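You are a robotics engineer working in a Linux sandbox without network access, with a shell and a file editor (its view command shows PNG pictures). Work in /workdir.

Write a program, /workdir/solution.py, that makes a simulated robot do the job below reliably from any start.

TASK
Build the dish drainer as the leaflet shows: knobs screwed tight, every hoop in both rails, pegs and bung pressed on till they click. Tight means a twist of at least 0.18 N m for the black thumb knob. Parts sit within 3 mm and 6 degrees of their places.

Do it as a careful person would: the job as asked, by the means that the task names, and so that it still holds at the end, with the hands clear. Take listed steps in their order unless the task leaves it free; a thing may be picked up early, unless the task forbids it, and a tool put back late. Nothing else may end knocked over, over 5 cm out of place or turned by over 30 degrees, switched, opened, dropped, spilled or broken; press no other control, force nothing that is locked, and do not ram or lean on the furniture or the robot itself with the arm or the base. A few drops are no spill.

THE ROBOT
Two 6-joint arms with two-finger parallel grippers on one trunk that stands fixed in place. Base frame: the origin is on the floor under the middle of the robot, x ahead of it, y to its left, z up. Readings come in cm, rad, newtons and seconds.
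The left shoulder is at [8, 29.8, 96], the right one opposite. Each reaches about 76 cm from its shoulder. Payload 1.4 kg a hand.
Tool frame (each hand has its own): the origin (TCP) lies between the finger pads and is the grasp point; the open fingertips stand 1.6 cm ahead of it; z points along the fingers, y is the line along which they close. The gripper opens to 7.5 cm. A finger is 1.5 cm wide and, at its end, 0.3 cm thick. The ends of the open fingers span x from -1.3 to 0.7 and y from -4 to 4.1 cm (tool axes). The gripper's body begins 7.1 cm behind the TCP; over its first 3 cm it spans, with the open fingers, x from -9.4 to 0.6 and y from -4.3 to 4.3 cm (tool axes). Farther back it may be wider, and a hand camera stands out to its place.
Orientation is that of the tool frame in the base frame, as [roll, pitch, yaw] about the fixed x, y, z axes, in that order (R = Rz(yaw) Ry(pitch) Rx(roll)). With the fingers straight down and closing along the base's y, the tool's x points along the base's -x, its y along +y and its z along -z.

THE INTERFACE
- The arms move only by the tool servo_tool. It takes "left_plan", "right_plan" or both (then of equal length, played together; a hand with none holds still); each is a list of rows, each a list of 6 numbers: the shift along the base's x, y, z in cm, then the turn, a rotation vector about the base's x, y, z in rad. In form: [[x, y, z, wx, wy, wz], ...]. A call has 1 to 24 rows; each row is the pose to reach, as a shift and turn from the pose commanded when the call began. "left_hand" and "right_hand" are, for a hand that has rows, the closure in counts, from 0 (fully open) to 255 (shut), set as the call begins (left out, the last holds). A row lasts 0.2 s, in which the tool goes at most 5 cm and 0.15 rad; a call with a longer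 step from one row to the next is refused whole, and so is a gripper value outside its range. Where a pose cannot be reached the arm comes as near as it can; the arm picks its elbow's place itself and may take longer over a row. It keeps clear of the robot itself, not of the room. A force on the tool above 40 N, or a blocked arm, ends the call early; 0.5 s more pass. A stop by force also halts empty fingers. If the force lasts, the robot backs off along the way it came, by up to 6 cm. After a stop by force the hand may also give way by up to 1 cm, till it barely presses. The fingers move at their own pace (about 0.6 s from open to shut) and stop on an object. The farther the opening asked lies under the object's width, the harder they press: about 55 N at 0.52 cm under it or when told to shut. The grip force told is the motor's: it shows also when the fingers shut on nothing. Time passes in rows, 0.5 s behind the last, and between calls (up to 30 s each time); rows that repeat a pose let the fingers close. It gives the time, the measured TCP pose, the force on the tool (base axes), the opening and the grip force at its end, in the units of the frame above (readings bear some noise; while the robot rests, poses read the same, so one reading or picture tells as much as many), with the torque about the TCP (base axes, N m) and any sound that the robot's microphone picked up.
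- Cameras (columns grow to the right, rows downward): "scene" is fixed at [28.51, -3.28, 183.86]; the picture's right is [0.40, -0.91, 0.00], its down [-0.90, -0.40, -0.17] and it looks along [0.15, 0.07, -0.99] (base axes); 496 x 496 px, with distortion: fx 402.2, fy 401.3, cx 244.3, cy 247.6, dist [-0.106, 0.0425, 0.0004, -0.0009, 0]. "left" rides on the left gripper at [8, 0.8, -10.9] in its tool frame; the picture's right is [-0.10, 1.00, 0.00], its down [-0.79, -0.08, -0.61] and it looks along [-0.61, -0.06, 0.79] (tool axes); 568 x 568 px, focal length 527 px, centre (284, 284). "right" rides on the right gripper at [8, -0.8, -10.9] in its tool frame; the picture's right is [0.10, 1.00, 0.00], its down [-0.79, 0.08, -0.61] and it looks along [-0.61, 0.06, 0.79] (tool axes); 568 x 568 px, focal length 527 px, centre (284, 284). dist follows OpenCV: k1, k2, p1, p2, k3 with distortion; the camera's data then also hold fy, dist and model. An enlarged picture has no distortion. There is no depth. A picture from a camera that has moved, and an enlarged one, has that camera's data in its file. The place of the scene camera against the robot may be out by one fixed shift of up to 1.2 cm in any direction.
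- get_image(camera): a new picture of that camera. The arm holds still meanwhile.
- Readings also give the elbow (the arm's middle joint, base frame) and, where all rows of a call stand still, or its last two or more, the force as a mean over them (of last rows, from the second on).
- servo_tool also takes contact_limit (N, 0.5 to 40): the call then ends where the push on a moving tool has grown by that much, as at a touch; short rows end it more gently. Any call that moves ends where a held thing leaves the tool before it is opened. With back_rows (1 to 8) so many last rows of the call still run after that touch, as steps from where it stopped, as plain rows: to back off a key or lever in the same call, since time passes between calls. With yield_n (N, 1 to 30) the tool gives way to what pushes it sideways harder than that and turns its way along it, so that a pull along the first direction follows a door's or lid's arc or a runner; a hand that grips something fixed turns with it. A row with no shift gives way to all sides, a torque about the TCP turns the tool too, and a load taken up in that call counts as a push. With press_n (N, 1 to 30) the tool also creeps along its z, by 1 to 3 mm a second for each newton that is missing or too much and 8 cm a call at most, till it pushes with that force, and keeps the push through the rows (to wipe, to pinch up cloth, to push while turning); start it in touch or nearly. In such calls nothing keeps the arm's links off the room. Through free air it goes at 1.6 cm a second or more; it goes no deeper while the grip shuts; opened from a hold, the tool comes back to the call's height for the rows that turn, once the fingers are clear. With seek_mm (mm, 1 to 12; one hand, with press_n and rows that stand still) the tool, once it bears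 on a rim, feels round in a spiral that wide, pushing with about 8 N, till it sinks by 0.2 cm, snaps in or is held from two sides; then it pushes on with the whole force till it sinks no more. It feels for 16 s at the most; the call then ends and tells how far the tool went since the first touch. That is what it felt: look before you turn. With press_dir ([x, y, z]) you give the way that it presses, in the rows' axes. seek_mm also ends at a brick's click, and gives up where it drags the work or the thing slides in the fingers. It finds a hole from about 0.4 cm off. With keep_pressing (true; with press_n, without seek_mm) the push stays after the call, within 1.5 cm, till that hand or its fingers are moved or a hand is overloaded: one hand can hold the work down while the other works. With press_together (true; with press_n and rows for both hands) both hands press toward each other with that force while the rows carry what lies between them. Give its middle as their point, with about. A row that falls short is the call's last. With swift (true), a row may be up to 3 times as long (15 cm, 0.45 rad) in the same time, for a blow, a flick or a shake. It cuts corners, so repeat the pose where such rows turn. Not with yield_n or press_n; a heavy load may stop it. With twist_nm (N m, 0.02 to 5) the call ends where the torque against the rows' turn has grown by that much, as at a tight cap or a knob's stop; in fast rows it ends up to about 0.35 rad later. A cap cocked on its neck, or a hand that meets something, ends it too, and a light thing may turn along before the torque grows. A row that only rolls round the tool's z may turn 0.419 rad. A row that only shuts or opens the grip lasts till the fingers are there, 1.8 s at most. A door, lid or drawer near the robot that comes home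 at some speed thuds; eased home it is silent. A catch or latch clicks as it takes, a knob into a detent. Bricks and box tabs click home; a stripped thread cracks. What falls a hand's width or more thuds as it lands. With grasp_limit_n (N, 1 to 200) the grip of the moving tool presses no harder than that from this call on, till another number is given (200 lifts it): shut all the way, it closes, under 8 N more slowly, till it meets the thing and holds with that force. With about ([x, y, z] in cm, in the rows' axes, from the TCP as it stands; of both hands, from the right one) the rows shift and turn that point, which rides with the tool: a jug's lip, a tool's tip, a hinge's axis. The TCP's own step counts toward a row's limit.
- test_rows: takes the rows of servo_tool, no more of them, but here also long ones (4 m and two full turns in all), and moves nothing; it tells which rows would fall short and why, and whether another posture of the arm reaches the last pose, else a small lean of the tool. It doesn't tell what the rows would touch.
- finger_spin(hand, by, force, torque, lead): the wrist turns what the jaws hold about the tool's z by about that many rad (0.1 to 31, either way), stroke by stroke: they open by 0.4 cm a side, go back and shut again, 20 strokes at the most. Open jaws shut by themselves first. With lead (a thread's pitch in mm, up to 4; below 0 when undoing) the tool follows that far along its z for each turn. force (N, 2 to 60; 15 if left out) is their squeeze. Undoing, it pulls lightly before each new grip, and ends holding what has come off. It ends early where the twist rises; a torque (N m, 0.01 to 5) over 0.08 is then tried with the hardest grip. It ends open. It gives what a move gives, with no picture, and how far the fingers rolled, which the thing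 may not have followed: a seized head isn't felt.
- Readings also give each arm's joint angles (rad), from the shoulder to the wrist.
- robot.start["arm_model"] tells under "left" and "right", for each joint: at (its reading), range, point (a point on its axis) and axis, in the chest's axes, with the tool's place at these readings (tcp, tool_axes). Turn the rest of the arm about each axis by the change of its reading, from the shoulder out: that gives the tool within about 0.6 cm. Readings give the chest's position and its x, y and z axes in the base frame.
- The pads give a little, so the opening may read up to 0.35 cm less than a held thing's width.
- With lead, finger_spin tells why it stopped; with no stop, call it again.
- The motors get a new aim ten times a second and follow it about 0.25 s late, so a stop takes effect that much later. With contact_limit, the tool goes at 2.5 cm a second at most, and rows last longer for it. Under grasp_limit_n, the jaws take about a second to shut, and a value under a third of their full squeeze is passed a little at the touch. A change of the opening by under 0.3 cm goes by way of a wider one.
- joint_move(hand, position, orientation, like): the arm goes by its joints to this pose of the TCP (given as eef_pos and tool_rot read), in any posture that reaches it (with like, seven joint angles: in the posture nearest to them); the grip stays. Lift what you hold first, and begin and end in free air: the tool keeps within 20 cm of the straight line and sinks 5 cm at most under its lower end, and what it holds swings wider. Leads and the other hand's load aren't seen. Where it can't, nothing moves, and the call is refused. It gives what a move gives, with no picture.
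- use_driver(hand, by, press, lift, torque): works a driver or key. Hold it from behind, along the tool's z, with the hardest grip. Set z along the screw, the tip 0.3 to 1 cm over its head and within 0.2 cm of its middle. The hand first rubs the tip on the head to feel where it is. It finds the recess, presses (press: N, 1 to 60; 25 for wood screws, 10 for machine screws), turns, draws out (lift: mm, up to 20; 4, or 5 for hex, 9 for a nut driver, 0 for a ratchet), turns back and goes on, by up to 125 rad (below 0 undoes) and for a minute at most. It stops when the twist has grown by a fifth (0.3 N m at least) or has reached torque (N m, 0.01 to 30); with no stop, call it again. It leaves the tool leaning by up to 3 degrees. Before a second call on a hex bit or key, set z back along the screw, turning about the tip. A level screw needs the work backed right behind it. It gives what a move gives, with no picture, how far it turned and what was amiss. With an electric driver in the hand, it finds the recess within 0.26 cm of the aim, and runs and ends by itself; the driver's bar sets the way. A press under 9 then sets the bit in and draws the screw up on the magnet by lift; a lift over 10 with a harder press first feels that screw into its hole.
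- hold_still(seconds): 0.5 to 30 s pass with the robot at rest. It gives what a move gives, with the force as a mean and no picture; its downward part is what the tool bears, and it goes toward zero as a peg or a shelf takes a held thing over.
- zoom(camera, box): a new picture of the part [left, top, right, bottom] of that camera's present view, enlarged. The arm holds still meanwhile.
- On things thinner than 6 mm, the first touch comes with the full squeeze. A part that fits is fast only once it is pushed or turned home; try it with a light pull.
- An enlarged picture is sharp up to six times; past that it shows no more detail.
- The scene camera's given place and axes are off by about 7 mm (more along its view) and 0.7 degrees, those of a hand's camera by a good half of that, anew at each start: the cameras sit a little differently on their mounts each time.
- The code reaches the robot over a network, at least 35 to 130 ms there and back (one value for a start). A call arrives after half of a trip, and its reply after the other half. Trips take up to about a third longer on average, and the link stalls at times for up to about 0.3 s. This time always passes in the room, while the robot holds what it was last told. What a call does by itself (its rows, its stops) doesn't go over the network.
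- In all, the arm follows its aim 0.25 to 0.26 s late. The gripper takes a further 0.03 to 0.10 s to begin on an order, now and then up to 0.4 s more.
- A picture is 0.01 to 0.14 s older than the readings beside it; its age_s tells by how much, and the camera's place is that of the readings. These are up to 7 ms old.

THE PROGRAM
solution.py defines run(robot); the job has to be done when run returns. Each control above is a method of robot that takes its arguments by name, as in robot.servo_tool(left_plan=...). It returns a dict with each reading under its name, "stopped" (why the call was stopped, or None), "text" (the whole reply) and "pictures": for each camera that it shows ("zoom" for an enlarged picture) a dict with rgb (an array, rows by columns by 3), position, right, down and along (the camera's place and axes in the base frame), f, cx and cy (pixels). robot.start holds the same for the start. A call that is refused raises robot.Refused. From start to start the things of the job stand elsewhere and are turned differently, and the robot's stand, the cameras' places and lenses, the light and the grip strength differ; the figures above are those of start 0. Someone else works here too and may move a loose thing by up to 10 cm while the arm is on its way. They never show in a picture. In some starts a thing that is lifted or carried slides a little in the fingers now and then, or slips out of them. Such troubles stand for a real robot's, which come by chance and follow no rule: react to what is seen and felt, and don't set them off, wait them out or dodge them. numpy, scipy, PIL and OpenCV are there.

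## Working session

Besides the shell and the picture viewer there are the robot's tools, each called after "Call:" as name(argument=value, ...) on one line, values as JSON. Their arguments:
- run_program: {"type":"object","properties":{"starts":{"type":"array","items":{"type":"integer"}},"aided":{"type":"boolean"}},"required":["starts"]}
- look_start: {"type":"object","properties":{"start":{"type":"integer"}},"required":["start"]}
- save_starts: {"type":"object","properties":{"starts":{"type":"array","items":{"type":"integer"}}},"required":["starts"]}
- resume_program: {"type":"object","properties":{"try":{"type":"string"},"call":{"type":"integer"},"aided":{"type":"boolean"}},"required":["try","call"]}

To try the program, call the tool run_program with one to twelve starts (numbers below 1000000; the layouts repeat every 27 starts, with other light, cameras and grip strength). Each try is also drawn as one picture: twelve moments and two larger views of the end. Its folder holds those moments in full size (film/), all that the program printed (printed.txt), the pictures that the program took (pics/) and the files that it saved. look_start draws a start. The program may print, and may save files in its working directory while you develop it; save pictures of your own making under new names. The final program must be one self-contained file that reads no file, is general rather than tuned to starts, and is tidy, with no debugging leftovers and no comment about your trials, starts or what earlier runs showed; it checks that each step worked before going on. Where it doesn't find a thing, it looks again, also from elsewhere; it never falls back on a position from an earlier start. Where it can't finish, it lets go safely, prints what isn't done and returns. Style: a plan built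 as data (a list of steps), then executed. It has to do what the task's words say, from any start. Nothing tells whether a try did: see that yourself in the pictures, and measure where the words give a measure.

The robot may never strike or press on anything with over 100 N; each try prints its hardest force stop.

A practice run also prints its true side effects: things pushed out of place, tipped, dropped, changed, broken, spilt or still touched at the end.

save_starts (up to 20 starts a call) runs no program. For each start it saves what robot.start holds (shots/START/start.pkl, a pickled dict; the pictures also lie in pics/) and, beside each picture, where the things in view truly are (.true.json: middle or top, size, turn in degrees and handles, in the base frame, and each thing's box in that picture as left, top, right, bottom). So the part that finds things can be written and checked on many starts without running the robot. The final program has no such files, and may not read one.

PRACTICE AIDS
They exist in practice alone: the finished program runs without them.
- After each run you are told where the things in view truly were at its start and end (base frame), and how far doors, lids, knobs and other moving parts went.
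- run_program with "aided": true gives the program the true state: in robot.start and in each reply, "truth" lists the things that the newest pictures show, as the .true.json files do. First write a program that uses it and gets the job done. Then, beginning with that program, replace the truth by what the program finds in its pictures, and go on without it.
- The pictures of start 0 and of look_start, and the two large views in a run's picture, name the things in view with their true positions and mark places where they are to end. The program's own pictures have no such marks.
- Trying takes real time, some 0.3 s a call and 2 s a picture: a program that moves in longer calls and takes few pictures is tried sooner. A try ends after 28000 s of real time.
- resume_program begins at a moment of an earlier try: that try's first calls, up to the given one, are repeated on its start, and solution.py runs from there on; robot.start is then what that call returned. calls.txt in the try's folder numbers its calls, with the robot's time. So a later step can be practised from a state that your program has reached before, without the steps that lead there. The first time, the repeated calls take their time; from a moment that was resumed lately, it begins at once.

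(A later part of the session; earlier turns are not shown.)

Call:
run_program(starts=[225,175,164,52,300,301,302,303,304,305,306,307], aided=true)

```text
start 225: the program ran to its end; ended at 2142 s after 1087 calls; force stops 0; side effects: none; picture: runs/042_start225/film.png
truly, at the start (base frame, cm): drainer base middle [51.9, 4.3, 76.5], turned -90.0 degrees; beech rail middle [31.4, 9.3, 75.7], turned -90.0 degrees; beech rail middle [37.4, 9.3, 75.7], turned -90.0 degrees; wire hoop middle [34.8, 35.3, 80.2], turned -90.0 degrees; wire hoop middle [39.4, 35.3, 80.2], turned -90.0 degrees; wire hoop middle [44.0, 35.3, 80.2], turned -90.0 degrees; wire hoop middle [48.6, 35.3, 80.2], turned -90.0 degrees; wire hoop middle [53.2, 35.3, 80.2], turned -90.0 degrees; wire hoop middle [57.8, 35.3, 80.2], turned -90.0 degrees; cutlery cup middle [42.2, -28.4, 78.7], turned -179.0 degrees; cutlery divider middle [56.3, -33.9, 79.6], turned -48.0 degrees; black thumb knob middle [27.1, -41.4, 74.9], turned 160.0 degrees; black thumb knob middle [44.6, -48.1, 74.9], turned -126.0 degrees; black thumb knob middle [28.8, -17.3, 75.6], turned -133.0 degrees; black thumb knob middle [38.9, -20.8, 75.6], turned 5.0 degrees; glass peg middle [33.9, -11.0, 79.4], turned 144.0 degrees
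truly, at the end (base frame, cm): drainer base middle [37.9, 4.2, 76.5], turned -92.0 degrees; beech rail middle [33.1, 9.8, 76.3], turned -92.0 degrees; beech rail middle [43.1, 9.5, 76.3], turned -92.0 degrees; wire hoop middle [37.8, 2.2, 80.4], turned 179.0 degrees; wire hoop middle [37.9, 5.3, 80.4], turned 179.0 degrees; wire hoop middle [38.0, 8.3, 80.4], turned 179.0 degrees; wire hoop middle [38.1, 11.3, 80.4], turned 178.0 degrees; wire hoop middle [38.2, 14.1, 80.4], turned 179.0 degrees; wire hoop middle [38.3, 17.3, 80.4], turned 179.0 degrees; cutlery cup middle [42.7, -10.6, 79.3], turned -166.0 degrees; cutlery divider middle [42.6, -10.7, 80.6], turned -2.0 degrees; black thumb knob middle [42.7, -2.0, 78.2], turned -114.0 degrees; black thumb knob middle [32.7, -1.7, 78.2], turned -32.0 degrees; black thumb knob middle [33.4, 21.3, 78.2], turned -59.0 degrees; black thumb knob middle [43.4, 21.0, 78.2], turned -48.0 degrees; glass peg middle [37.6, -6.6, 80.0], turned 128.0 degrees
The dish drainer is built.
calls 1087 pics 274 sim 2141.9 real 2220 cpu 226

start 175: the program ran to its end; ended at 2196 s after 1084 calls; force stops 0; side effects: none; picture: runs/042_start175/film.png
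truly, at the start (base frame, cm): drainer base middle [56.1, 5.2, 76.5], turned -89.0 degrees; beech rail middle [35.5, 9.9, 75.7], turned -89.0 degrees; beech rail middle [41.5, 10.0, 75.7], turned -89.0 degrees; wire hoop middle [38.5, 35.9, 80.2], turned -89.0 degrees; wire hoop middle [43.1, 36.0, 80.2], turned -89.0 degrees; wire hoop middle [47.7, 36.0, 80.2], turned -89.0 degrees; wire hoop middle [52.3, 36.1, 80.2], turned -89.0 degrees; wire hoop middle [56.9, 36.2, 80.2], turned -89.0 degrees; wire hoop middle [61.5, 36.2, 80.2], turned -89.0 degrees; cutlery cup middle [63.8, -21.6, 78.7], turned -89.0 degrees; cutlery divider middle [54.8, -28.8, 79.6], turned 17.0 degrees; black thumb knob middle [30.7, -16.7, 74.9], turned -120.0 degrees; black thumb knob middle [51.6, -43.5, 74.9], turned -48.0 degrees; black thumb knob middle [30.9, -27.2, 75.3], turned -99.0 degrees; black thumb knob middle [45.6, -25.2, 75.6], turned -42.0 degrees; glass peg middle [65.3, -31.4, 79.4], turned 67.0 degrees
truly, at the end (base frame, cm): drainer base middle [42.2, -0.7, 76.5], turned -94.0 degrees; beech rail middle [37.6, 5.2, 76.3], turned -94.0 degrees; beech rail middle [47.5, 4.4, 76.3], turned -94.0 degrees; wire hoop middle [42.0, -2.6, 80.4], turned 176.0 degrees; wire hoop middle [42.2, 0.3, 80.4], turned 176.0 degrees; wire hoop middle [42.5, 3.5, 80.4], turned 176.0 degrees; wire hoop middle [42.7, 6.3, 80.4], turned 176.0 degrees; wire hoop middle [42.9, 9.3, 80.4], turned 176.0 degrees; wire hoop middle [43.2, 12.4, 80.4], turned 176.0 degrees; cutlery cup middle [46.2, -15.7, 79.3], turned -153.0 degrees; cutlery divider middle [46.1, -15.7, 80.6], turned 86.0 degrees; black thumb knob middle [46.7, -7.1, 78.2], turned 0.0 degrees; black thumb knob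 middle [36.7, -6.3, 78.2], turned 48.0 degrees; black thumb knob middle [48.4, 15.9, 78.2], turned 151.0 degrees; black thumb knob middle [38.5, 16.6, 78.2], turned 26.0 degrees; glass peg middle [35.6, -11.0, 80.0], turned 152.0 degrees
The dish drainer is built.
calls 1084 pics 277 sim 2196.1 real 2295 cpu 232

start 164: the program ran to its end; ended at 2474 s after 1273 calls; force stops 0; side effects: none; picture: runs/042_start164/film.png
truly, at the start (base frame, cm): drainer base middle [60.9, 3.4, 76.5], turned -90.0 degrees; beech rail middle [37.4, 12.8, 75.7], turned -96.0 degrees; beech rail middle [46.4, 8.4, 75.7], turned -90.0 degrees; wire hoop middle [43.7, 34.4, 80.2], turned -90.0 degrees; wire hoop middle [48.3, 34.4, 80.2], turned -90.0 degrees; wire hoop middle [52.9, 34.4, 80.2], turned -90.0 degrees; wire hoop middle [57.5, 34.4, 80.2], turned -90.0 degrees; wire hoop middle [62.1, 34.4, 80.2], turned -90.0 degrees; wire hoop middle [66.7, 34.4, 80.2], turned -90.0 degrees; cutlery cup middle [74.4, -25.9, 78.5], turned -151.0 degrees; cutlery divider middle [61.3, -28.5, 79.6], turned 41.0 degrees; black thumb knob middle [48.0, -15.6, 75.6], turned -17.0 degrees; black thumb knob middle [43.2, -18.2, 75.6], turned 16.0 degrees; black thumb knob middle [37.6, -11.5, 75.6], turned -84.0 degrees; black thumb knob middle [54.9, -19.8, 75.6], turned -169.0 degrees; glass peg middle [38.5, -31.6, 79.4], turned -58.0 degrees
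truly, at the end (base frame, cm): drainer base middle [45.0, -5.3, 76.5], turned -92.0 degrees; beech rail middle [40.2, 0.4, 76.3], turned -93.0 degrees; beech rail middle [50.2, 0.0, 76.3], turned -92.0 degrees; wire hoop middle [44.8, -7.5, 80.4], turned 178.0 degrees; wire hoop middle [45.1, -4.4, 80.4], turned 178.0 degrees; wire hoop middle [45.1, -1.2, 80.4], turned 178.0 degrees; wire hoop middle [45.3, 1.6, 80.4], turned 177.0 degrees; wire hoop middle [45.4, 4.8, 80.4], turned 178.0 degrees; wire hoop middle [45.6, 7.8, 80.4], turned 178.0 degrees; cutlery cup middle [49.5, -20.2, 79.3], turned -96.0 degrees; cutlery divider middle [49.4, -20.3, 80.6], turned 88.0 degrees; black thumb knob middle [40.7, 11.9, 78.2], turned 29.0 degrees; black thumb knob middle [50.7, 11.4, 78.2], turned 91.0 degrees; black thumb knob middle [49.7, -11.5, 78.2], turned -73.0 degrees; black thumb knob middle [39.8, -11.1, 78.2], turned -157.0 degrees; glass peg middle [44.5, -16.1, 80.0], turned -15.0 degrees
bring the base within reach: the knob has moved
The dish drainer is built.
calls 1273 pics 307 sim 2474.2 real 2498 cpu 277

start 52: the program ran to its end; ended at 2149 s after 1048 calls; force stops 0; side effects: none; picture: runs/042_start52/film.png
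truly, at the start (base frame, cm): drainer base middle [46.5, -7.9, 76.5], turned -89.0 degrees; beech rail middle [22.3, -21.5, 75.6], turned 84.0 degrees; beech rail middle [31.9, -3.1, 75.7], turned -89.0 degrees; wire hoop middle [28.9, 22.9, 80.2], turned -89.0 degrees; wire hoop middle [33.5, 22.9, 80.2], turned -89.0 degrees; wire hoop middle [38.1, 23.0, 80.2], turned -89.0 degrees; wire hoop middle [42.7, 23.1, 80.2], turned -89.0 degrees; wire hoop middle [47.3, 23.1, 80.2], turned -89.0 degrees; wire hoop middle [51.9, 23.2, 80.2], turned -89.0 degrees; cutlery cup middle [49.7, -33.1, 78.7], turned 179.0 degrees; cutlery divider middle [57.2, -43.3, 79.6], turned 111.0 degrees; black thumb knob middle [48.9, -45.5, 75.6], turned 24.0 degrees; black thumb knob middle [25.9, -48.2, 75.6], turned 13.0 degrees; black thumb knob middle [36.2, -34.1, 75.6], turned -26.0 degrees; black thumb knob middle [43.7, -58.6, 74.9], turned 69.0 degrees; glass peg middle [64.2, -36.9, 78.7], turned 157.0 degrees
truly, at the end (base frame, cm): drainer base middle [40.9, -7.9, 76.5], turned -86.0 degrees; beech rail middle [45.5, -2.0, 76.3], turned 94.0 degrees; beech rail middle [35.6, -2.8, 76.3], turned -86.0 degrees; wire hoop middle [41.1, -10.0, 80.4], turned 5.0 degrees; wire hoop middle [40.9, -6.9, 80.4], turned -175.0 degrees; wire hoop middle [40.6, -3.8, 80.4], turned -175.0 degrees; wire hoop middle [40.5, -0.8, 80.4], turned -175.0 degrees; wire hoop middle [40.2, 2.3, 80.4], turned -176.0 degrees; wire hoop middle [40.0, 5.3, 80.4], turned -176.0 degrees; cutlery cup middle [47.2, -22.1, 79.3], turned -162.0 degrees; cutlery divider middle [47.1, -22.1, 80.6], turned 94.0 degrees; black thumb knob middle [46.4, -13.5, 78.2], turned -86.0 degrees; black thumb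 knob middle [34.7, 8.7, 78.2], turned 82.0 degrees; black thumb knob middle [44.7, 9.4, 78.2], turned -43.0 degrees; black thumb knob middle [36.4, -14.2, 78.2], turned -41.0 degrees; glass peg middle [36.4, -24.8, 80.0], turned 175.0 degrees
mount knob 3: something near the knob has been moved
The dish drainer is built.
calls 1048 pics 257 sim 2148.8 real 2323 cpu 259

start 300: the program ran to its end; ended at 2425 s after 1240 calls; force stops 0; side effects: none; picture: runs/042_start300/film.png
truly, at the start (base frame, cm): drainer base middle [57.0, 11.0, 76.5], turned -90.0 degrees; beech rail middle [31.0, 17.0, 75.0], turned -91.0 degrees; beech rail middle [42.5, 16.0, 75.7], turned -90.0 degrees; wire hoop middle [39.8, 42.0, 80.2], turned -90.0 degrees; wire hoop middle [44.4, 42.0, 80.2], turned -90.0 degrees; wire hoop middle [49.0, 42.0, 80.2], turned -90.0 degrees; wire hoop middle [53.6, 42.0, 80.2], turned -90.0 degrees; wire hoop middle [58.2, 42.0, 80.2], turned -90.0 degrees; wire hoop middle [62.8, 42.0, 80.2], turned -90.0 degrees; cutlery cup middle [42.1, -2.9, 78.7], turned -2.0 degrees; cutlery divider middle [38.4, -15.3, 79.6], turned 20.0 degrees; black thumb knob middle [60.4, -27.0, 75.6], turned -96.0 degrees; black thumb knob middle [38.7, -36.4, 74.9], turned -125.0 degrees; black thumb knob middle [70.0, -16.8, 75.2], turned 129.0 degrees; black thumb knob middle [30.9, -8.4, 75.3], turned -89.0 degrees; glass peg middle [46.5, -36.4, 75.1], turned 0.0 degrees
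truly, at the end (base frame, cm): drainer base middle [39.4, 13.0, 76.5], turned -90.0 degrees; beech rail middle [34.3, 18.5, 76.3], turned -90.0 degrees; beech rail middle [44.3, 18.5, 76.3], turned -90.0 degrees; wire hoop middle [39.4, 11.0, 80.4], turned -179.0 degrees; wire hoop middle [39.4, 14.1, 80.4], turned -179.0 degrees; wire hoop middle [39.3, 16.9, 80.4], turned -179.0 degrees; wire hoop middle [39.3, 20.1, 80.4], turned -179.0 degrees; wire hoop middle [39.3, 22.9, 80.4], turned -179.0 degrees; wire hoop middle [39.2, 25.9, 80.4], turned -179.0 degrees; cutlery cup middle [44.7, -1.6, 79.3], turned 124.0 degrees; cutlery divider middle [44.6, -1.7, 80.6], turned 1.0 degrees; black thumb knob middle [44.4, 7.0, 78.2], turned 55.0 degrees; black thumb knob middle [34.3, 29.9, 78.2], turned -115.0 degrees; black thumb knob middle [34.4, 6.9, 78.2], turned -133.0 degrees; black thumb knob middle [44.3, 30.0, 78.2], turned -109.0 degrees; glass peg middle [33.7, -3.6, 80.0], turned 47.0 degrees
mount cup 1: the right arm was stopped: stopped in row 9 (right hand): the held thing left the tool; the commanded pose is now the measured one
The dish drainer is built.
calls 1240 pics 322 sim 2425.3 real 2503 cpu 265

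start 301: the program ran to its end; ended at 2408 s after 1189 calls; force stops 0; side effects: none; picture: runs/042_start301/film.png
truly, at the start (base frame, cm): drainer base middle [52.2, 6.1, 76.5], turned -90.0 degrees; beech rail middle [28.9, 15.3, 75.7], turned -79.0 degrees; beech rail middle [37.7, 11.2, 75.7], turned -90.0 degrees; wire hoop middle [35.2, 37.2, 80.2], turned -90.0 degrees; wire hoop middle [39.8, 37.2, 80.2], turned -90.0 degrees; wire hoop middle [44.4, 37.2, 80.2], turned -90.0 degrees; wire hoop middle [49.0, 37.2, 80.2], turned -90.0 degrees; wire hoop middle [53.6, 37.1, 80.2], turned -90.0 degrees; wire hoop middle [58.2, 37.1, 80.2], turned -90.0 degrees; cutlery cup middle [63.9, -21.9, 78.7], turned -98.0 degrees; cutlery divider middle [53.8, -19.1, 79.6], turned 138.0 degrees; black thumb knob middle [34.6, -8.1, 75.6], turned -124.0 degrees; black thumb knob middle [25.6, -21.6, 75.3], turned 84.0 degrees; black thumb knob middle [28.8, -26.9, 75.6], turned -152.0 degrees; black thumb knob middle [28.1, -32.5, 75.6], turned -44.0 degrees; glass peg middle [47.5, -44.0, 78.7], turned 148.0 degrees
truly, at the end (base frame, cm): drainer base middle [36.4, 4.2, 76.5], turned -94.0 degrees; beech rail middle [31.7, 10.0, 76.3], turned -94.0 degrees; beech rail middle [41.7, 9.4, 76.3], turned -94.0 degrees; wire hoop middle [36.3, 2.3, 80.4], turned 177.0 degrees; wire hoop middle [36.5, 5.3, 80.4], turned 177.0 degrees; wire hoop middle [36.7, 8.4, 80.4], turned 177.0 degrees; wire hoop middle [36.8, 11.4, 80.4], turned 177.0 degrees; wire hoop middle [37.0, 14.3, 80.4], turned 176.0 degrees; wire hoop middle [37.2, 17.3, 80.4], turned 177.0 degrees; cutlery cup middle [40.6, -10.7, 79.3], turned -102.0 degrees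; cutlery divider middle [40.5, -10.8, 80.6], turned 176.0 degrees; black thumb knob middle [41.0, -2.1, 78.2], turned 0.0 degrees; black thumb knob middle [31.0, -1.5, 78.2], turned -68.0 degrees; black thumb knob middle [42.4, 20.9, 78.2], turned 27.0 degrees; black thumb knob middle [32.4, 21.5, 78.2], turned -176.0 degrees; glass peg middle [29.6, -11.9, 80.0], turned 174.0 degrees
mount bung 1: the bung has moved
The dish drainer is built.
calls 1189 pics 316 sim 2408.3 real 2442 cpu 253

start 302: the program ran to its end; ended at 2205 s after 1087 calls; force stops 0; side effects: none; picture: runs/042_start302/film.png
truly, at the start (base frame, cm): drainer base middle [52.0, 1.0, 76.5], turned -90.0 degrees; beech rail middle [31.1, 10.8, 75.7], turned 95.0 degrees; beech rail middle [37.5, 6.0, 75.7], turned -90.0 degrees; wire hoop middle [34.8, 32.0, 80.2], turned -90.0 degrees; wire hoop middle [39.4, 32.0, 80.2], turned -90.0 degrees; wire hoop middle [44.0, 32.0, 80.2], turned -90.0 degrees; wire hoop middle [48.6, 32.0, 80.2], turned -90.0 degrees; wire hoop middle [53.2, 32.0, 80.2], turned -90.0 degrees; wire hoop middle [57.8, 32.0, 80.2], turned -90.0 degrees; cutlery cup middle [58.8, -24.3, 78.7], turned 151.0 degrees; cutlery divider middle [56.7, -38.6, 79.6], turned -3.0 degrees; black thumb knob middle [33.8, -10.4, 75.6], turned -73.0 degrees; black thumb knob middle [54.6, -32.5, 75.6], turned -16.0 degrees; black thumb knob middle [72.3, -26.8, 74.9], turned 46.0 degrees; black thumb knob middle [25.9, -31.1, 74.9], turned 100.0 degrees; glass peg middle [29.4, -20.3, 79.4], turned 140.0 degrees
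truly, at the end (base frame, cm): drainer base middle [40.1, -1.2, 76.5], turned -91.0 degrees; beech rail middle [45.2, 4.3, 76.3], turned 89.0 degrees; beech rail middle [35.2, 4.4, 76.3], turned -91.0 degrees; wire hoop middle [40.1, -3.1, 80.4], turned 179.0 degrees; wire hoop middle [40.1, -0.1, 80.4], turned 179.0 degrees; wire hoop middle [40.2, 2.9, 80.4], turned 179.0 degrees; wire hoop middle [40.2, 6.0, 80.4], turned 179.0 degrees; wire hoop middle [40.3, 8.9, 80.4], turned 180.0 degrees; wire hoop middle [40.3, 11.7, 80.4], turned 179.0 degrees; cutlery cup middle [45.0, -15.9, 79.3], turned 120.0 degrees; cutlery divider middle [45.0, -16.0, 80.6], turned -1.0 degrees; black thumb knob middle [35.4, 15.9, 78.2], turned -37.0 degrees; black thumb knob middle [45.0, -7.3, 78.2], turned -43.0 degrees; black thumb knob middle [35.0, -7.1, 78.2], turned 16.0 degrees; black thumb knob middle [45.4, 15.7, 78.2], turned -118.0 degrees; glass peg middle [34.1, -11.9, 80.0], turned 169.0 degrees
The dish drainer is built.
calls 1087 pics 272 sim 2204.5 real 2261 cpu 233

start 303: the program ran to its end; ended at 2096 s after 1075 calls; force stops 0; side effects: none; picture: runs/042_start303/film.png
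truly, at the start (base frame, cm): drainer base middle [52.0, -4.0, 76.5], turned -90.0 degrees; beech rail middle [27.3, 7.8, 75.6], turned 84.0 degrees; beech rail middle [37.5, 1.0, 75.7], turned -90.0 degrees; wire hoop middle [34.8, 27.0, 80.2], turned -90.0 degrees; wire hoop middle [39.4, 27.0, 80.2], turned -90.0 degrees; wire hoop middle [44.0, 27.0, 80.2], turned -90.0 degrees; wire hoop middle [48.6, 27.0, 80.2], turned -90.0 degrees; wire hoop middle [53.2, 27.0, 80.2], turned -90.0 degrees; wire hoop middle [57.8, 27.0, 80.2], turned -90.0 degrees; cutlery cup middle [55.4, -53.2, 78.0], turned 51.0 degrees; cutlery divider middle [29.9, -13.8, 79.6], turned -61.0 degrees; black thumb knob middle [39.4, -40.1, 75.6], turned -90.0 degrees; black thumb knob middle [61.0, -38.4, 75.6], turned -158.0 degrees; black thumb knob middle [33.9, -36.4, 75.6], turned -44.0 degrees; black thumb knob middle [25.9, -22.5, 74.9], turned 33.0 degrees; glass peg middle [55.6, -38.9, 79.4], turned -8.0 degrees
truly, at the end (base frame, cm): drainer base middle [42.4, -5.0, 76.5], turned -90.0 degrees; beech rail middle [37.4, 0.5, 76.3], turned 90.0 degrees; beech rail middle [47.3, 0.6, 76.3], turned -90.0 degrees; wire hoop middle [42.4, -6.9, 80.4], turned -179.0 degrees; wire hoop middle [42.4, -3.9, 80.4], turned -179.0 degrees; wire hoop middle [42.4, -1.1, 80.4], turned -179.0 degrees; wire hoop middle [42.3, 2.3, 80.4], turned -179.0 degrees; wire hoop middle [42.3, 5.2, 80.4], turned -179.0 degrees; wire hoop middle [42.3, 7.9, 80.4], turned -180.0 degrees; cutlery cup middle [47.6, -19.6, 79.3], turned 81.0 degrees; cutlery divider middle [47.5, -19.6, 80.6], turned -89.0 degrees; black thumb knob middle [47.4, -11.0, 78.2], turned 41.0 degrees; black thumb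 knob middle [37.4, -11.0, 78.2], turned 43.0 degrees; black thumb knob middle [37.3, 12.0, 78.2], turned 95.0 degrees; black thumb knob middle [47.3, 12.0, 78.2], turned -30.0 degrees; glass peg middle [36.7, -15.8, 80.0], turned 22.0 degrees
The dish drainer is built.
calls 1075 pics 273 sim 2096.3 real 2218 cpu 227

start 304: the program ran to its end; ended at 2042 s after 1009 calls; force stops 0; side effects: none; picture: runs/042_start304/film.png
truly, at the start (base frame, cm): drainer base middle [54.4, 5.0, 76.5], turned -89.0 degrees; beech rail middle [31.5, 11.0, 75.7], turned -90.0 degrees; beech rail middle [37.5, 11.0, 75.7], turned -90.0 degrees; wire hoop middle [34.8, 37.0, 80.2], turned -90.0 degrees; wire hoop middle [39.4, 37.0, 80.2], turned -90.0 degrees; wire hoop middle [44.0, 37.0, 80.2], turned -90.0 degrees; wire hoop middle [48.6, 37.0, 80.2], turned -90.0 degrees; wire hoop middle [53.2, 37.0, 80.2], turned -90.0 degrees; wire hoop middle [57.8, 37.0, 80.2], turned -90.0 degrees; cutlery cup middle [65.4, -28.3, 78.5], turned -180.0 degrees; cutlery divider middle [44.4, -32.5, 79.6], turned 126.0 degrees; black thumb knob middle [26.5, 10.9, 74.9], turned -53.0 degrees; black thumb knob middle [31.0, -39.8, 74.9], turned -158.0 degrees; black thumb knob middle [39.0, -21.5, 75.6], turned -16.0 degrees; black thumb knob middle [26.0, -22.8, 74.9], turned -48.0 degrees; glass peg middle [37.3, -40.2, 78.7], turned -64.0 degrees
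truly, at the end (base frame, cm): drainer base middle [42.0, -3.5, 76.5], turned -91.0 degrees; beech rail middle [37.1, 2.2, 76.3], turned -91.0 degrees; beech rail middle [47.0, 2.0, 76.3], turned -91.0 degrees; wire hoop middle [41.9, -5.4, 80.4], turned 179.0 degrees; wire hoop middle [42.0, -2.4, 80.4], turned 179.0 degrees; wire hoop middle [42.1, 0.7, 80.4], turned 179.0 degrees; wire hoop middle [42.1, 3.5, 80.4], turned 179.0 degrees; wire hoop middle [42.2, 6.6, 80.4], turned 179.0 degrees; wire hoop middle [42.2, 9.6, 80.4], turned 179.0 degrees; cutlery cup middle [46.8, -18.2, 79.3], turned 151.0 degrees; cutlery divider middle [46.7, -18.2, 80.6], turned 89.0 degrees; black thumb knob middle [47.3, 13.4, 78.2], turned 75.0 degrees; black thumb knob middle [46.8, -9.6, 78.2], turned 90.0 degrees; black thumb knob middle [36.8, -9.4, 78.2], turned 90.0 degrees; black thumb knob middle [37.3, 13.6, 78.2], turned -58.0 degrees; glass peg middle [41.7, -14.3, 80.0], turned -5.0 degrees
mount rail 2: the rail cannot be gripped where it lies
mount rail 2: the rail cannot be gripped where it lies
mount rail 2: the rail cannot be gripped where it lies
The dish drainer is built.
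calls 1009 pics 263 sim 2042.5 real 2192 cpu 249

start 305: the program ran to its end; ended at 2230 s after 1086 calls; force stops 0; side effects: none; picture: runs/042_start305/film.png
truly, at the start (base frame, cm): drainer base middle [57.1, 3.0, 76.5], turned -89.0 degrees; beech rail middle [36.5, 7.7, 75.7], turned -89.0 degrees; beech rail middle [42.5, 7.8, 75.7], turned -89.0 degrees; wire hoop middle [39.4, 33.8, 80.2], turned -89.0 degrees; wire hoop middle [44.0, 33.8, 80.2], turned -89.0 degrees; wire hoop middle [48.6, 33.9, 80.2], turned -89.0 degrees; wire hoop middle [53.2, 34.0, 80.2], turned -89.0 degrees; wire hoop middle [57.8, 34.0, 80.2], turned -89.0 degrees; wire hoop middle [62.4, 34.1, 80.2], turned -89.0 degrees; cutlery cup middle [37.7, -31.0, 78.7], turned -15.0 degrees; cutlery divider middle [54.8, -22.9, 79.6], turned -73.0 degrees; black thumb knob middle [32.3, -24.2, 75.2], turned 105.0 degrees; black thumb knob middle [43.4, -46.9, 74.9], turned 90.0 degrees; black thumb knob middle [31.3, -9.8, 74.9], turned -12.0 degrees; black thumb knob middle [56.7, -30.5, 75.6], turned 30.0 degrees; glass peg middle [36.0, -14.2, 79.4], turned 13.0 degrees
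truly, at the end (base frame, cm): drainer base middle [42.4, -4.8, 76.5], turned -91.0 degrees; beech rail middle [47.4, 0.7, 76.3], turned -91.0 degrees; beech rail middle [37.5, 0.8, 76.3], turned -91.0 degrees; wire hoop middle [42.4, -6.7, 80.4], turned 180.0 degrees; wire hoop middle [42.4, -3.7, 80.4], turned 180.0 degrees; wire hoop middle [42.5, -0.6, 80.4], turned 180.0 degrees; wire hoop middle [42.5, 2.4, 80.4], turned 179.0 degrees; wire hoop middle [42.5, 5.4, 80.4], turned 180.0 degrees; wire hoop middle [42.5, 8.4, 80.4], turned 179.0 degrees; cutlery cup middle [47.3, -19.4, 79.3], turned 0.0 degrees; cutlery divider middle [47.2, -19.4, 80.6], turned -91.0 degrees; black thumb knob middle [37.3, -10.7, 78.2], turned 174.0 degrees; black thumb knob middle [47.3, -10.8, 78.2], turned -158.0 degrees; black thumb knob middle [37.6, 12.3, 78.2], turned 51.0 degrees; black thumb knob middle [47.6, 12.2, 78.2], turned 131.0 degrees; glass peg middle [36.4, -15.5, 80.0], turned 58.0 degrees
The dish drainer is built.
calls 1086 pics 274 sim 2229.8 real 2370 cpu 234

start 306: the program ran to its end; ended at 1968 s after 994 calls; force stops 0; side effects: none; picture: runs/042_start306/film.png
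truly, at the start (base frame, cm): drainer base middle [51.9, 4.3, 76.5], turned -90.0 degrees; beech rail middle [31.4, 9.3, 75.7], turned -90.0 degrees; beech rail middle [37.4, 9.3, 75.7], turned -90.0 degrees; wire hoop middle [34.8, 35.3, 80.2], turned -90.0 degrees; wire hoop middle [39.4, 35.3, 80.2], turned -90.0 degrees; wire hoop middle [44.0, 35.3, 80.2], turned -90.0 degrees; wire hoop middle [48.6, 35.3, 80.2], turned -90.0 degrees; wire hoop middle [53.2, 35.3, 80.2], turned -90.0 degrees; wire hoop middle [57.8, 35.3, 80.2], turned -90.0 degrees; cutlery cup middle [42.2, -28.4, 78.7], turned -179.0 degrees; cutlery divider middle [56.3, -33.9, 79.6], turned -48.0 degrees; black thumb knob middle [27.1, -41.4, 74.9], turned 160.0 degrees; black thumb knob middle [44.6, -48.1, 74.9], turned -126.0 degrees; black thumb knob middle [28.8, -17.3, 75.6], turned -133.0 degrees; black thumb knob middle [38.9, -20.8, 75.6], turned 5.0 degrees; glass peg middle [33.9, -11.0, 79.4], turned 144.0 degrees
truly, at the end (base frame, cm): drainer base middle [38.4, 3.7, 76.5], turned -92.0 degrees; beech rail middle [33.6, 9.4, 76.3], turned -92.0 degrees; beech rail middle [43.6, 9.0, 76.3], turned -92.0 degrees; wire hoop middle [38.3, 1.8, 80.4], turned 178.0 degrees; wire hoop middle [38.5, 4.8, 80.4], turned 178.0 degrees; wire hoop middle [38.6, 7.8, 80.4], turned 178.0 degrees; wire hoop middle [38.7, 10.9, 80.4], turned 178.0 degrees; wire hoop middle [38.8, 13.8, 80.4], turned 178.0 degrees; wire hoop middle [38.9, 16.8, 80.4], turned 178.0 degrees; cutlery cup middle [43.0, -11.2, 79.3], turned -151.0 degrees; cutlery divider middle [42.9, -11.2, 80.6], turned -2.0 degrees; black thumb knob middle [43.2, -2.5, 78.2], turned -132.0 degrees; black thumb knob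 middle [33.2, -2.1, 78.2], turned -36.0 degrees; black thumb knob middle [34.1, 20.8, 78.2], turned 22.0 degrees; black thumb knob middle [44.1, 20.5, 78.2], turned -46.0 degrees; glass peg middle [38.0, -7.1, 80.0], turned 127.0 degrees
The dish drainer is built.
calls 994 pics 244 sim 1967.7 real 2112 cpu 214

start 307: the program ran to its end; ended at 2456 s after 1222 calls; force stops 0; side effects: none; picture: runs/042_start307/film.png
truly, at the start (base frame, cm): drainer base middle [52.0, 11.0, 76.5], turned -90.0 degrees; beech rail middle [31.5, 16.0, 75.7], turned -90.0 degrees; beech rail middle [37.5, 16.0, 75.7], turned -90.0 degrees; wire hoop middle [34.8, 42.0, 80.2], turned -90.0 degrees; wire hoop middle [39.4, 42.0, 80.2], turned -90.0 degrees; wire hoop middle [44.0, 42.0, 80.2], turned -90.0 degrees; wire hoop middle [48.6, 42.0, 80.2], turned -90.0 degrees; wire hoop middle [53.2, 42.0, 80.2], turned -90.0 degrees; wire hoop middle [57.8, 42.0, 80.2], turned -90.0 degrees; cutlery cup middle [33.7, -10.3, 78.7], turned -16.0 degrees; cutlery divider middle [48.0, -14.4, 79.6], turned -13.0 degrees; black thumb knob middle [48.1, -20.4, 75.6], turned -72.0 degrees; black thumb knob middle [26.1, -13.4, 74.9], turned -98.0 degrees; black thumb knob middle [28.9, -17.7, 75.6], turned -177.0 degrees; glass peg middle [41.8, -16.2, 79.4], turned 94.0 degrees; glass peg middle [57.8, -23.9, 79.4], turned -69.0 degrees
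truly, at the end (base frame, cm): drainer base middle [38.0, 9.5, 76.5], turned -94.0 degrees; beech rail middle [33.3, 15.3, 76.3], turned -94.0 degrees; beech rail middle [43.3, 14.7, 76.3], turned -94.0 degrees; wire hoop middle [37.8, 7.7, 80.4], turned 177.0 degrees; wire hoop middle [38.1, 10.7, 80.4], turned 177.0 degrees; wire hoop middle [38.2, 13.6, 80.4], turned 176.0 degrees; wire hoop middle [38.5, 16.6, 80.4], turned 177.0 degrees; wire hoop middle [38.6, 19.7, 80.4], turned 177.0 degrees; wire hoop middle [38.8, 22.7, 80.4], turned 177.0 degrees; cutlery cup middle [42.2, -5.4, 79.3], turned -78.0 degrees; cutlery divider middle [42.2, -5.5, 80.6], turned -3.0 degrees; black thumb knob middle [44.1, 26.2, 78.2], turned -62.0 degrees; black thumb knob middle [32.6, 3.9, 78.2], turned -8.0 degrees; black thumb knob middle [42.6, 3.2, 78.2], turned -155.0 degrees; glass peg middle [31.4, -0.8, 80.0], turned 150.0 degrees; glass peg middle [31.0, -6.5, 80.0], turned -27.0 degrees
mount rail 2: the fingers met something on their way to the rail
The dish drainer is built.
calls 1222 pics 320 sim 2455.9 real 2466 cpu 263
```

```bash
cd /workdir; python dev/hoops.py 042; cat dev/hoops.py; for r in 300 304 307; do echo == $r; grep -n -i -E "trouble|cannot|met something|left the tool|has moved" runs/042_start$r/log.txt | cut -c1-200; done
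```

```text
tart164 931:0 934:-2 1211:-3 | 957:1 1189:-2 | 983:1 | 1010:0 1014:3 1022:1 | 1048:1 | 1076:1
tart175 784:1 | 808:0 | 835:1 839:2 | 863:1 | 891:1 | 913:1
tart225 821:1 | 847:1 | 875:1 | 899:1 929:2 | 926:0 929:1 | 950:1
tart300 866:1 | 890:1 | 914:1 | 942:1 1013:2 | 966:4 974:0 976:1 | 1000:1 1003:3 1011:1
tart301 899:1 | 921:1 | 949:2 | 971:1 977:2 | 1004:0 | 1034:1 1037:-4 1045:1 1181:2
tart302 839:1 | 864:1 | 888:1 | 913:2 | 934:1 | 967:-2
tart303 805:1 | 832:1 836:0 886:1 | 860:1 | 888:1 892:3 | 915:0 919:2 | 941:1 944:3 952:1
tart304 729:1 | 751:1 | 778:0 782:1 834:2 | 806:0 810:1 | 834:1 | 864:1 867:0
tart305 755:1 | 781:1 | 806:2 808:1 | 834:1 837:2 | 863:1 | 888:0 891:-4 899:1 901:0 905:1
tart306 738:1 | 759:1 | 784:1 | 811:2 | 836:1 | 857:1
tart307 850:1 1214:2 | 875:1 921:2 | 901:1 904:-4 912:1 914:0 918:1 | 949:1 | 974:4 982:1 995:0 999:2 1174:3 | 1028:1 1031:4 1039:0 1041:-2 1052:0 1056:2
start52 770:0 774:1 | 796:1 | 826:1 | 854:1 | 880:1 886:3 | 911:2 986:3
import pickle,numpy as np,sys,glob
for d in sorted(glob.glob(f'runs/{sys.argv[1]}*')):
    D=pickle.load(open(d+'/log.pkl','rb'));S={}
    for c,p,t in D.get('truth',[]):
        b=[x for x in t if x['name']=='drainer base']
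        if not b: continue
        b=b[0];a=np.radians(b['yaw']+90);R=np.array([[np.cos(a),np.sin(a)],[-np.sin(a),np.cos(a)]])
        for x in t:
            if x['name']=='wire hoop' and abs(x['centre'][2]-80.4)<.15:
                q=R@(np.array(x['centre'][:2])-b['centre'][:2])
                k=round((q[1]+2)/3)
                if 0<=k<6 and abs(q[0])<1:
                    v=x['tilt']*np.sign(q[1]+2-3*k) if x['tilt']>1 else x['tilt']
                    L=S.setdefault(k,[])
                    if not L or L[-1][1]!=v: L.append((c,v))
    print(d[-7:],' | '.join(' '.join(f'{c}:{v:.0f}' for c,v in S[k]) for k in sorted(S)))
== 300
3427:[1030 p256 2001s] REPLY servo_tool True ['stopped in row 9 (right hand): the held thing left the tool; the commanded pose is now the measured one']
== 304
== 307
2147:[322 p98 759s] TROUBLE in grasp the fingers met something on their way to the rail
```

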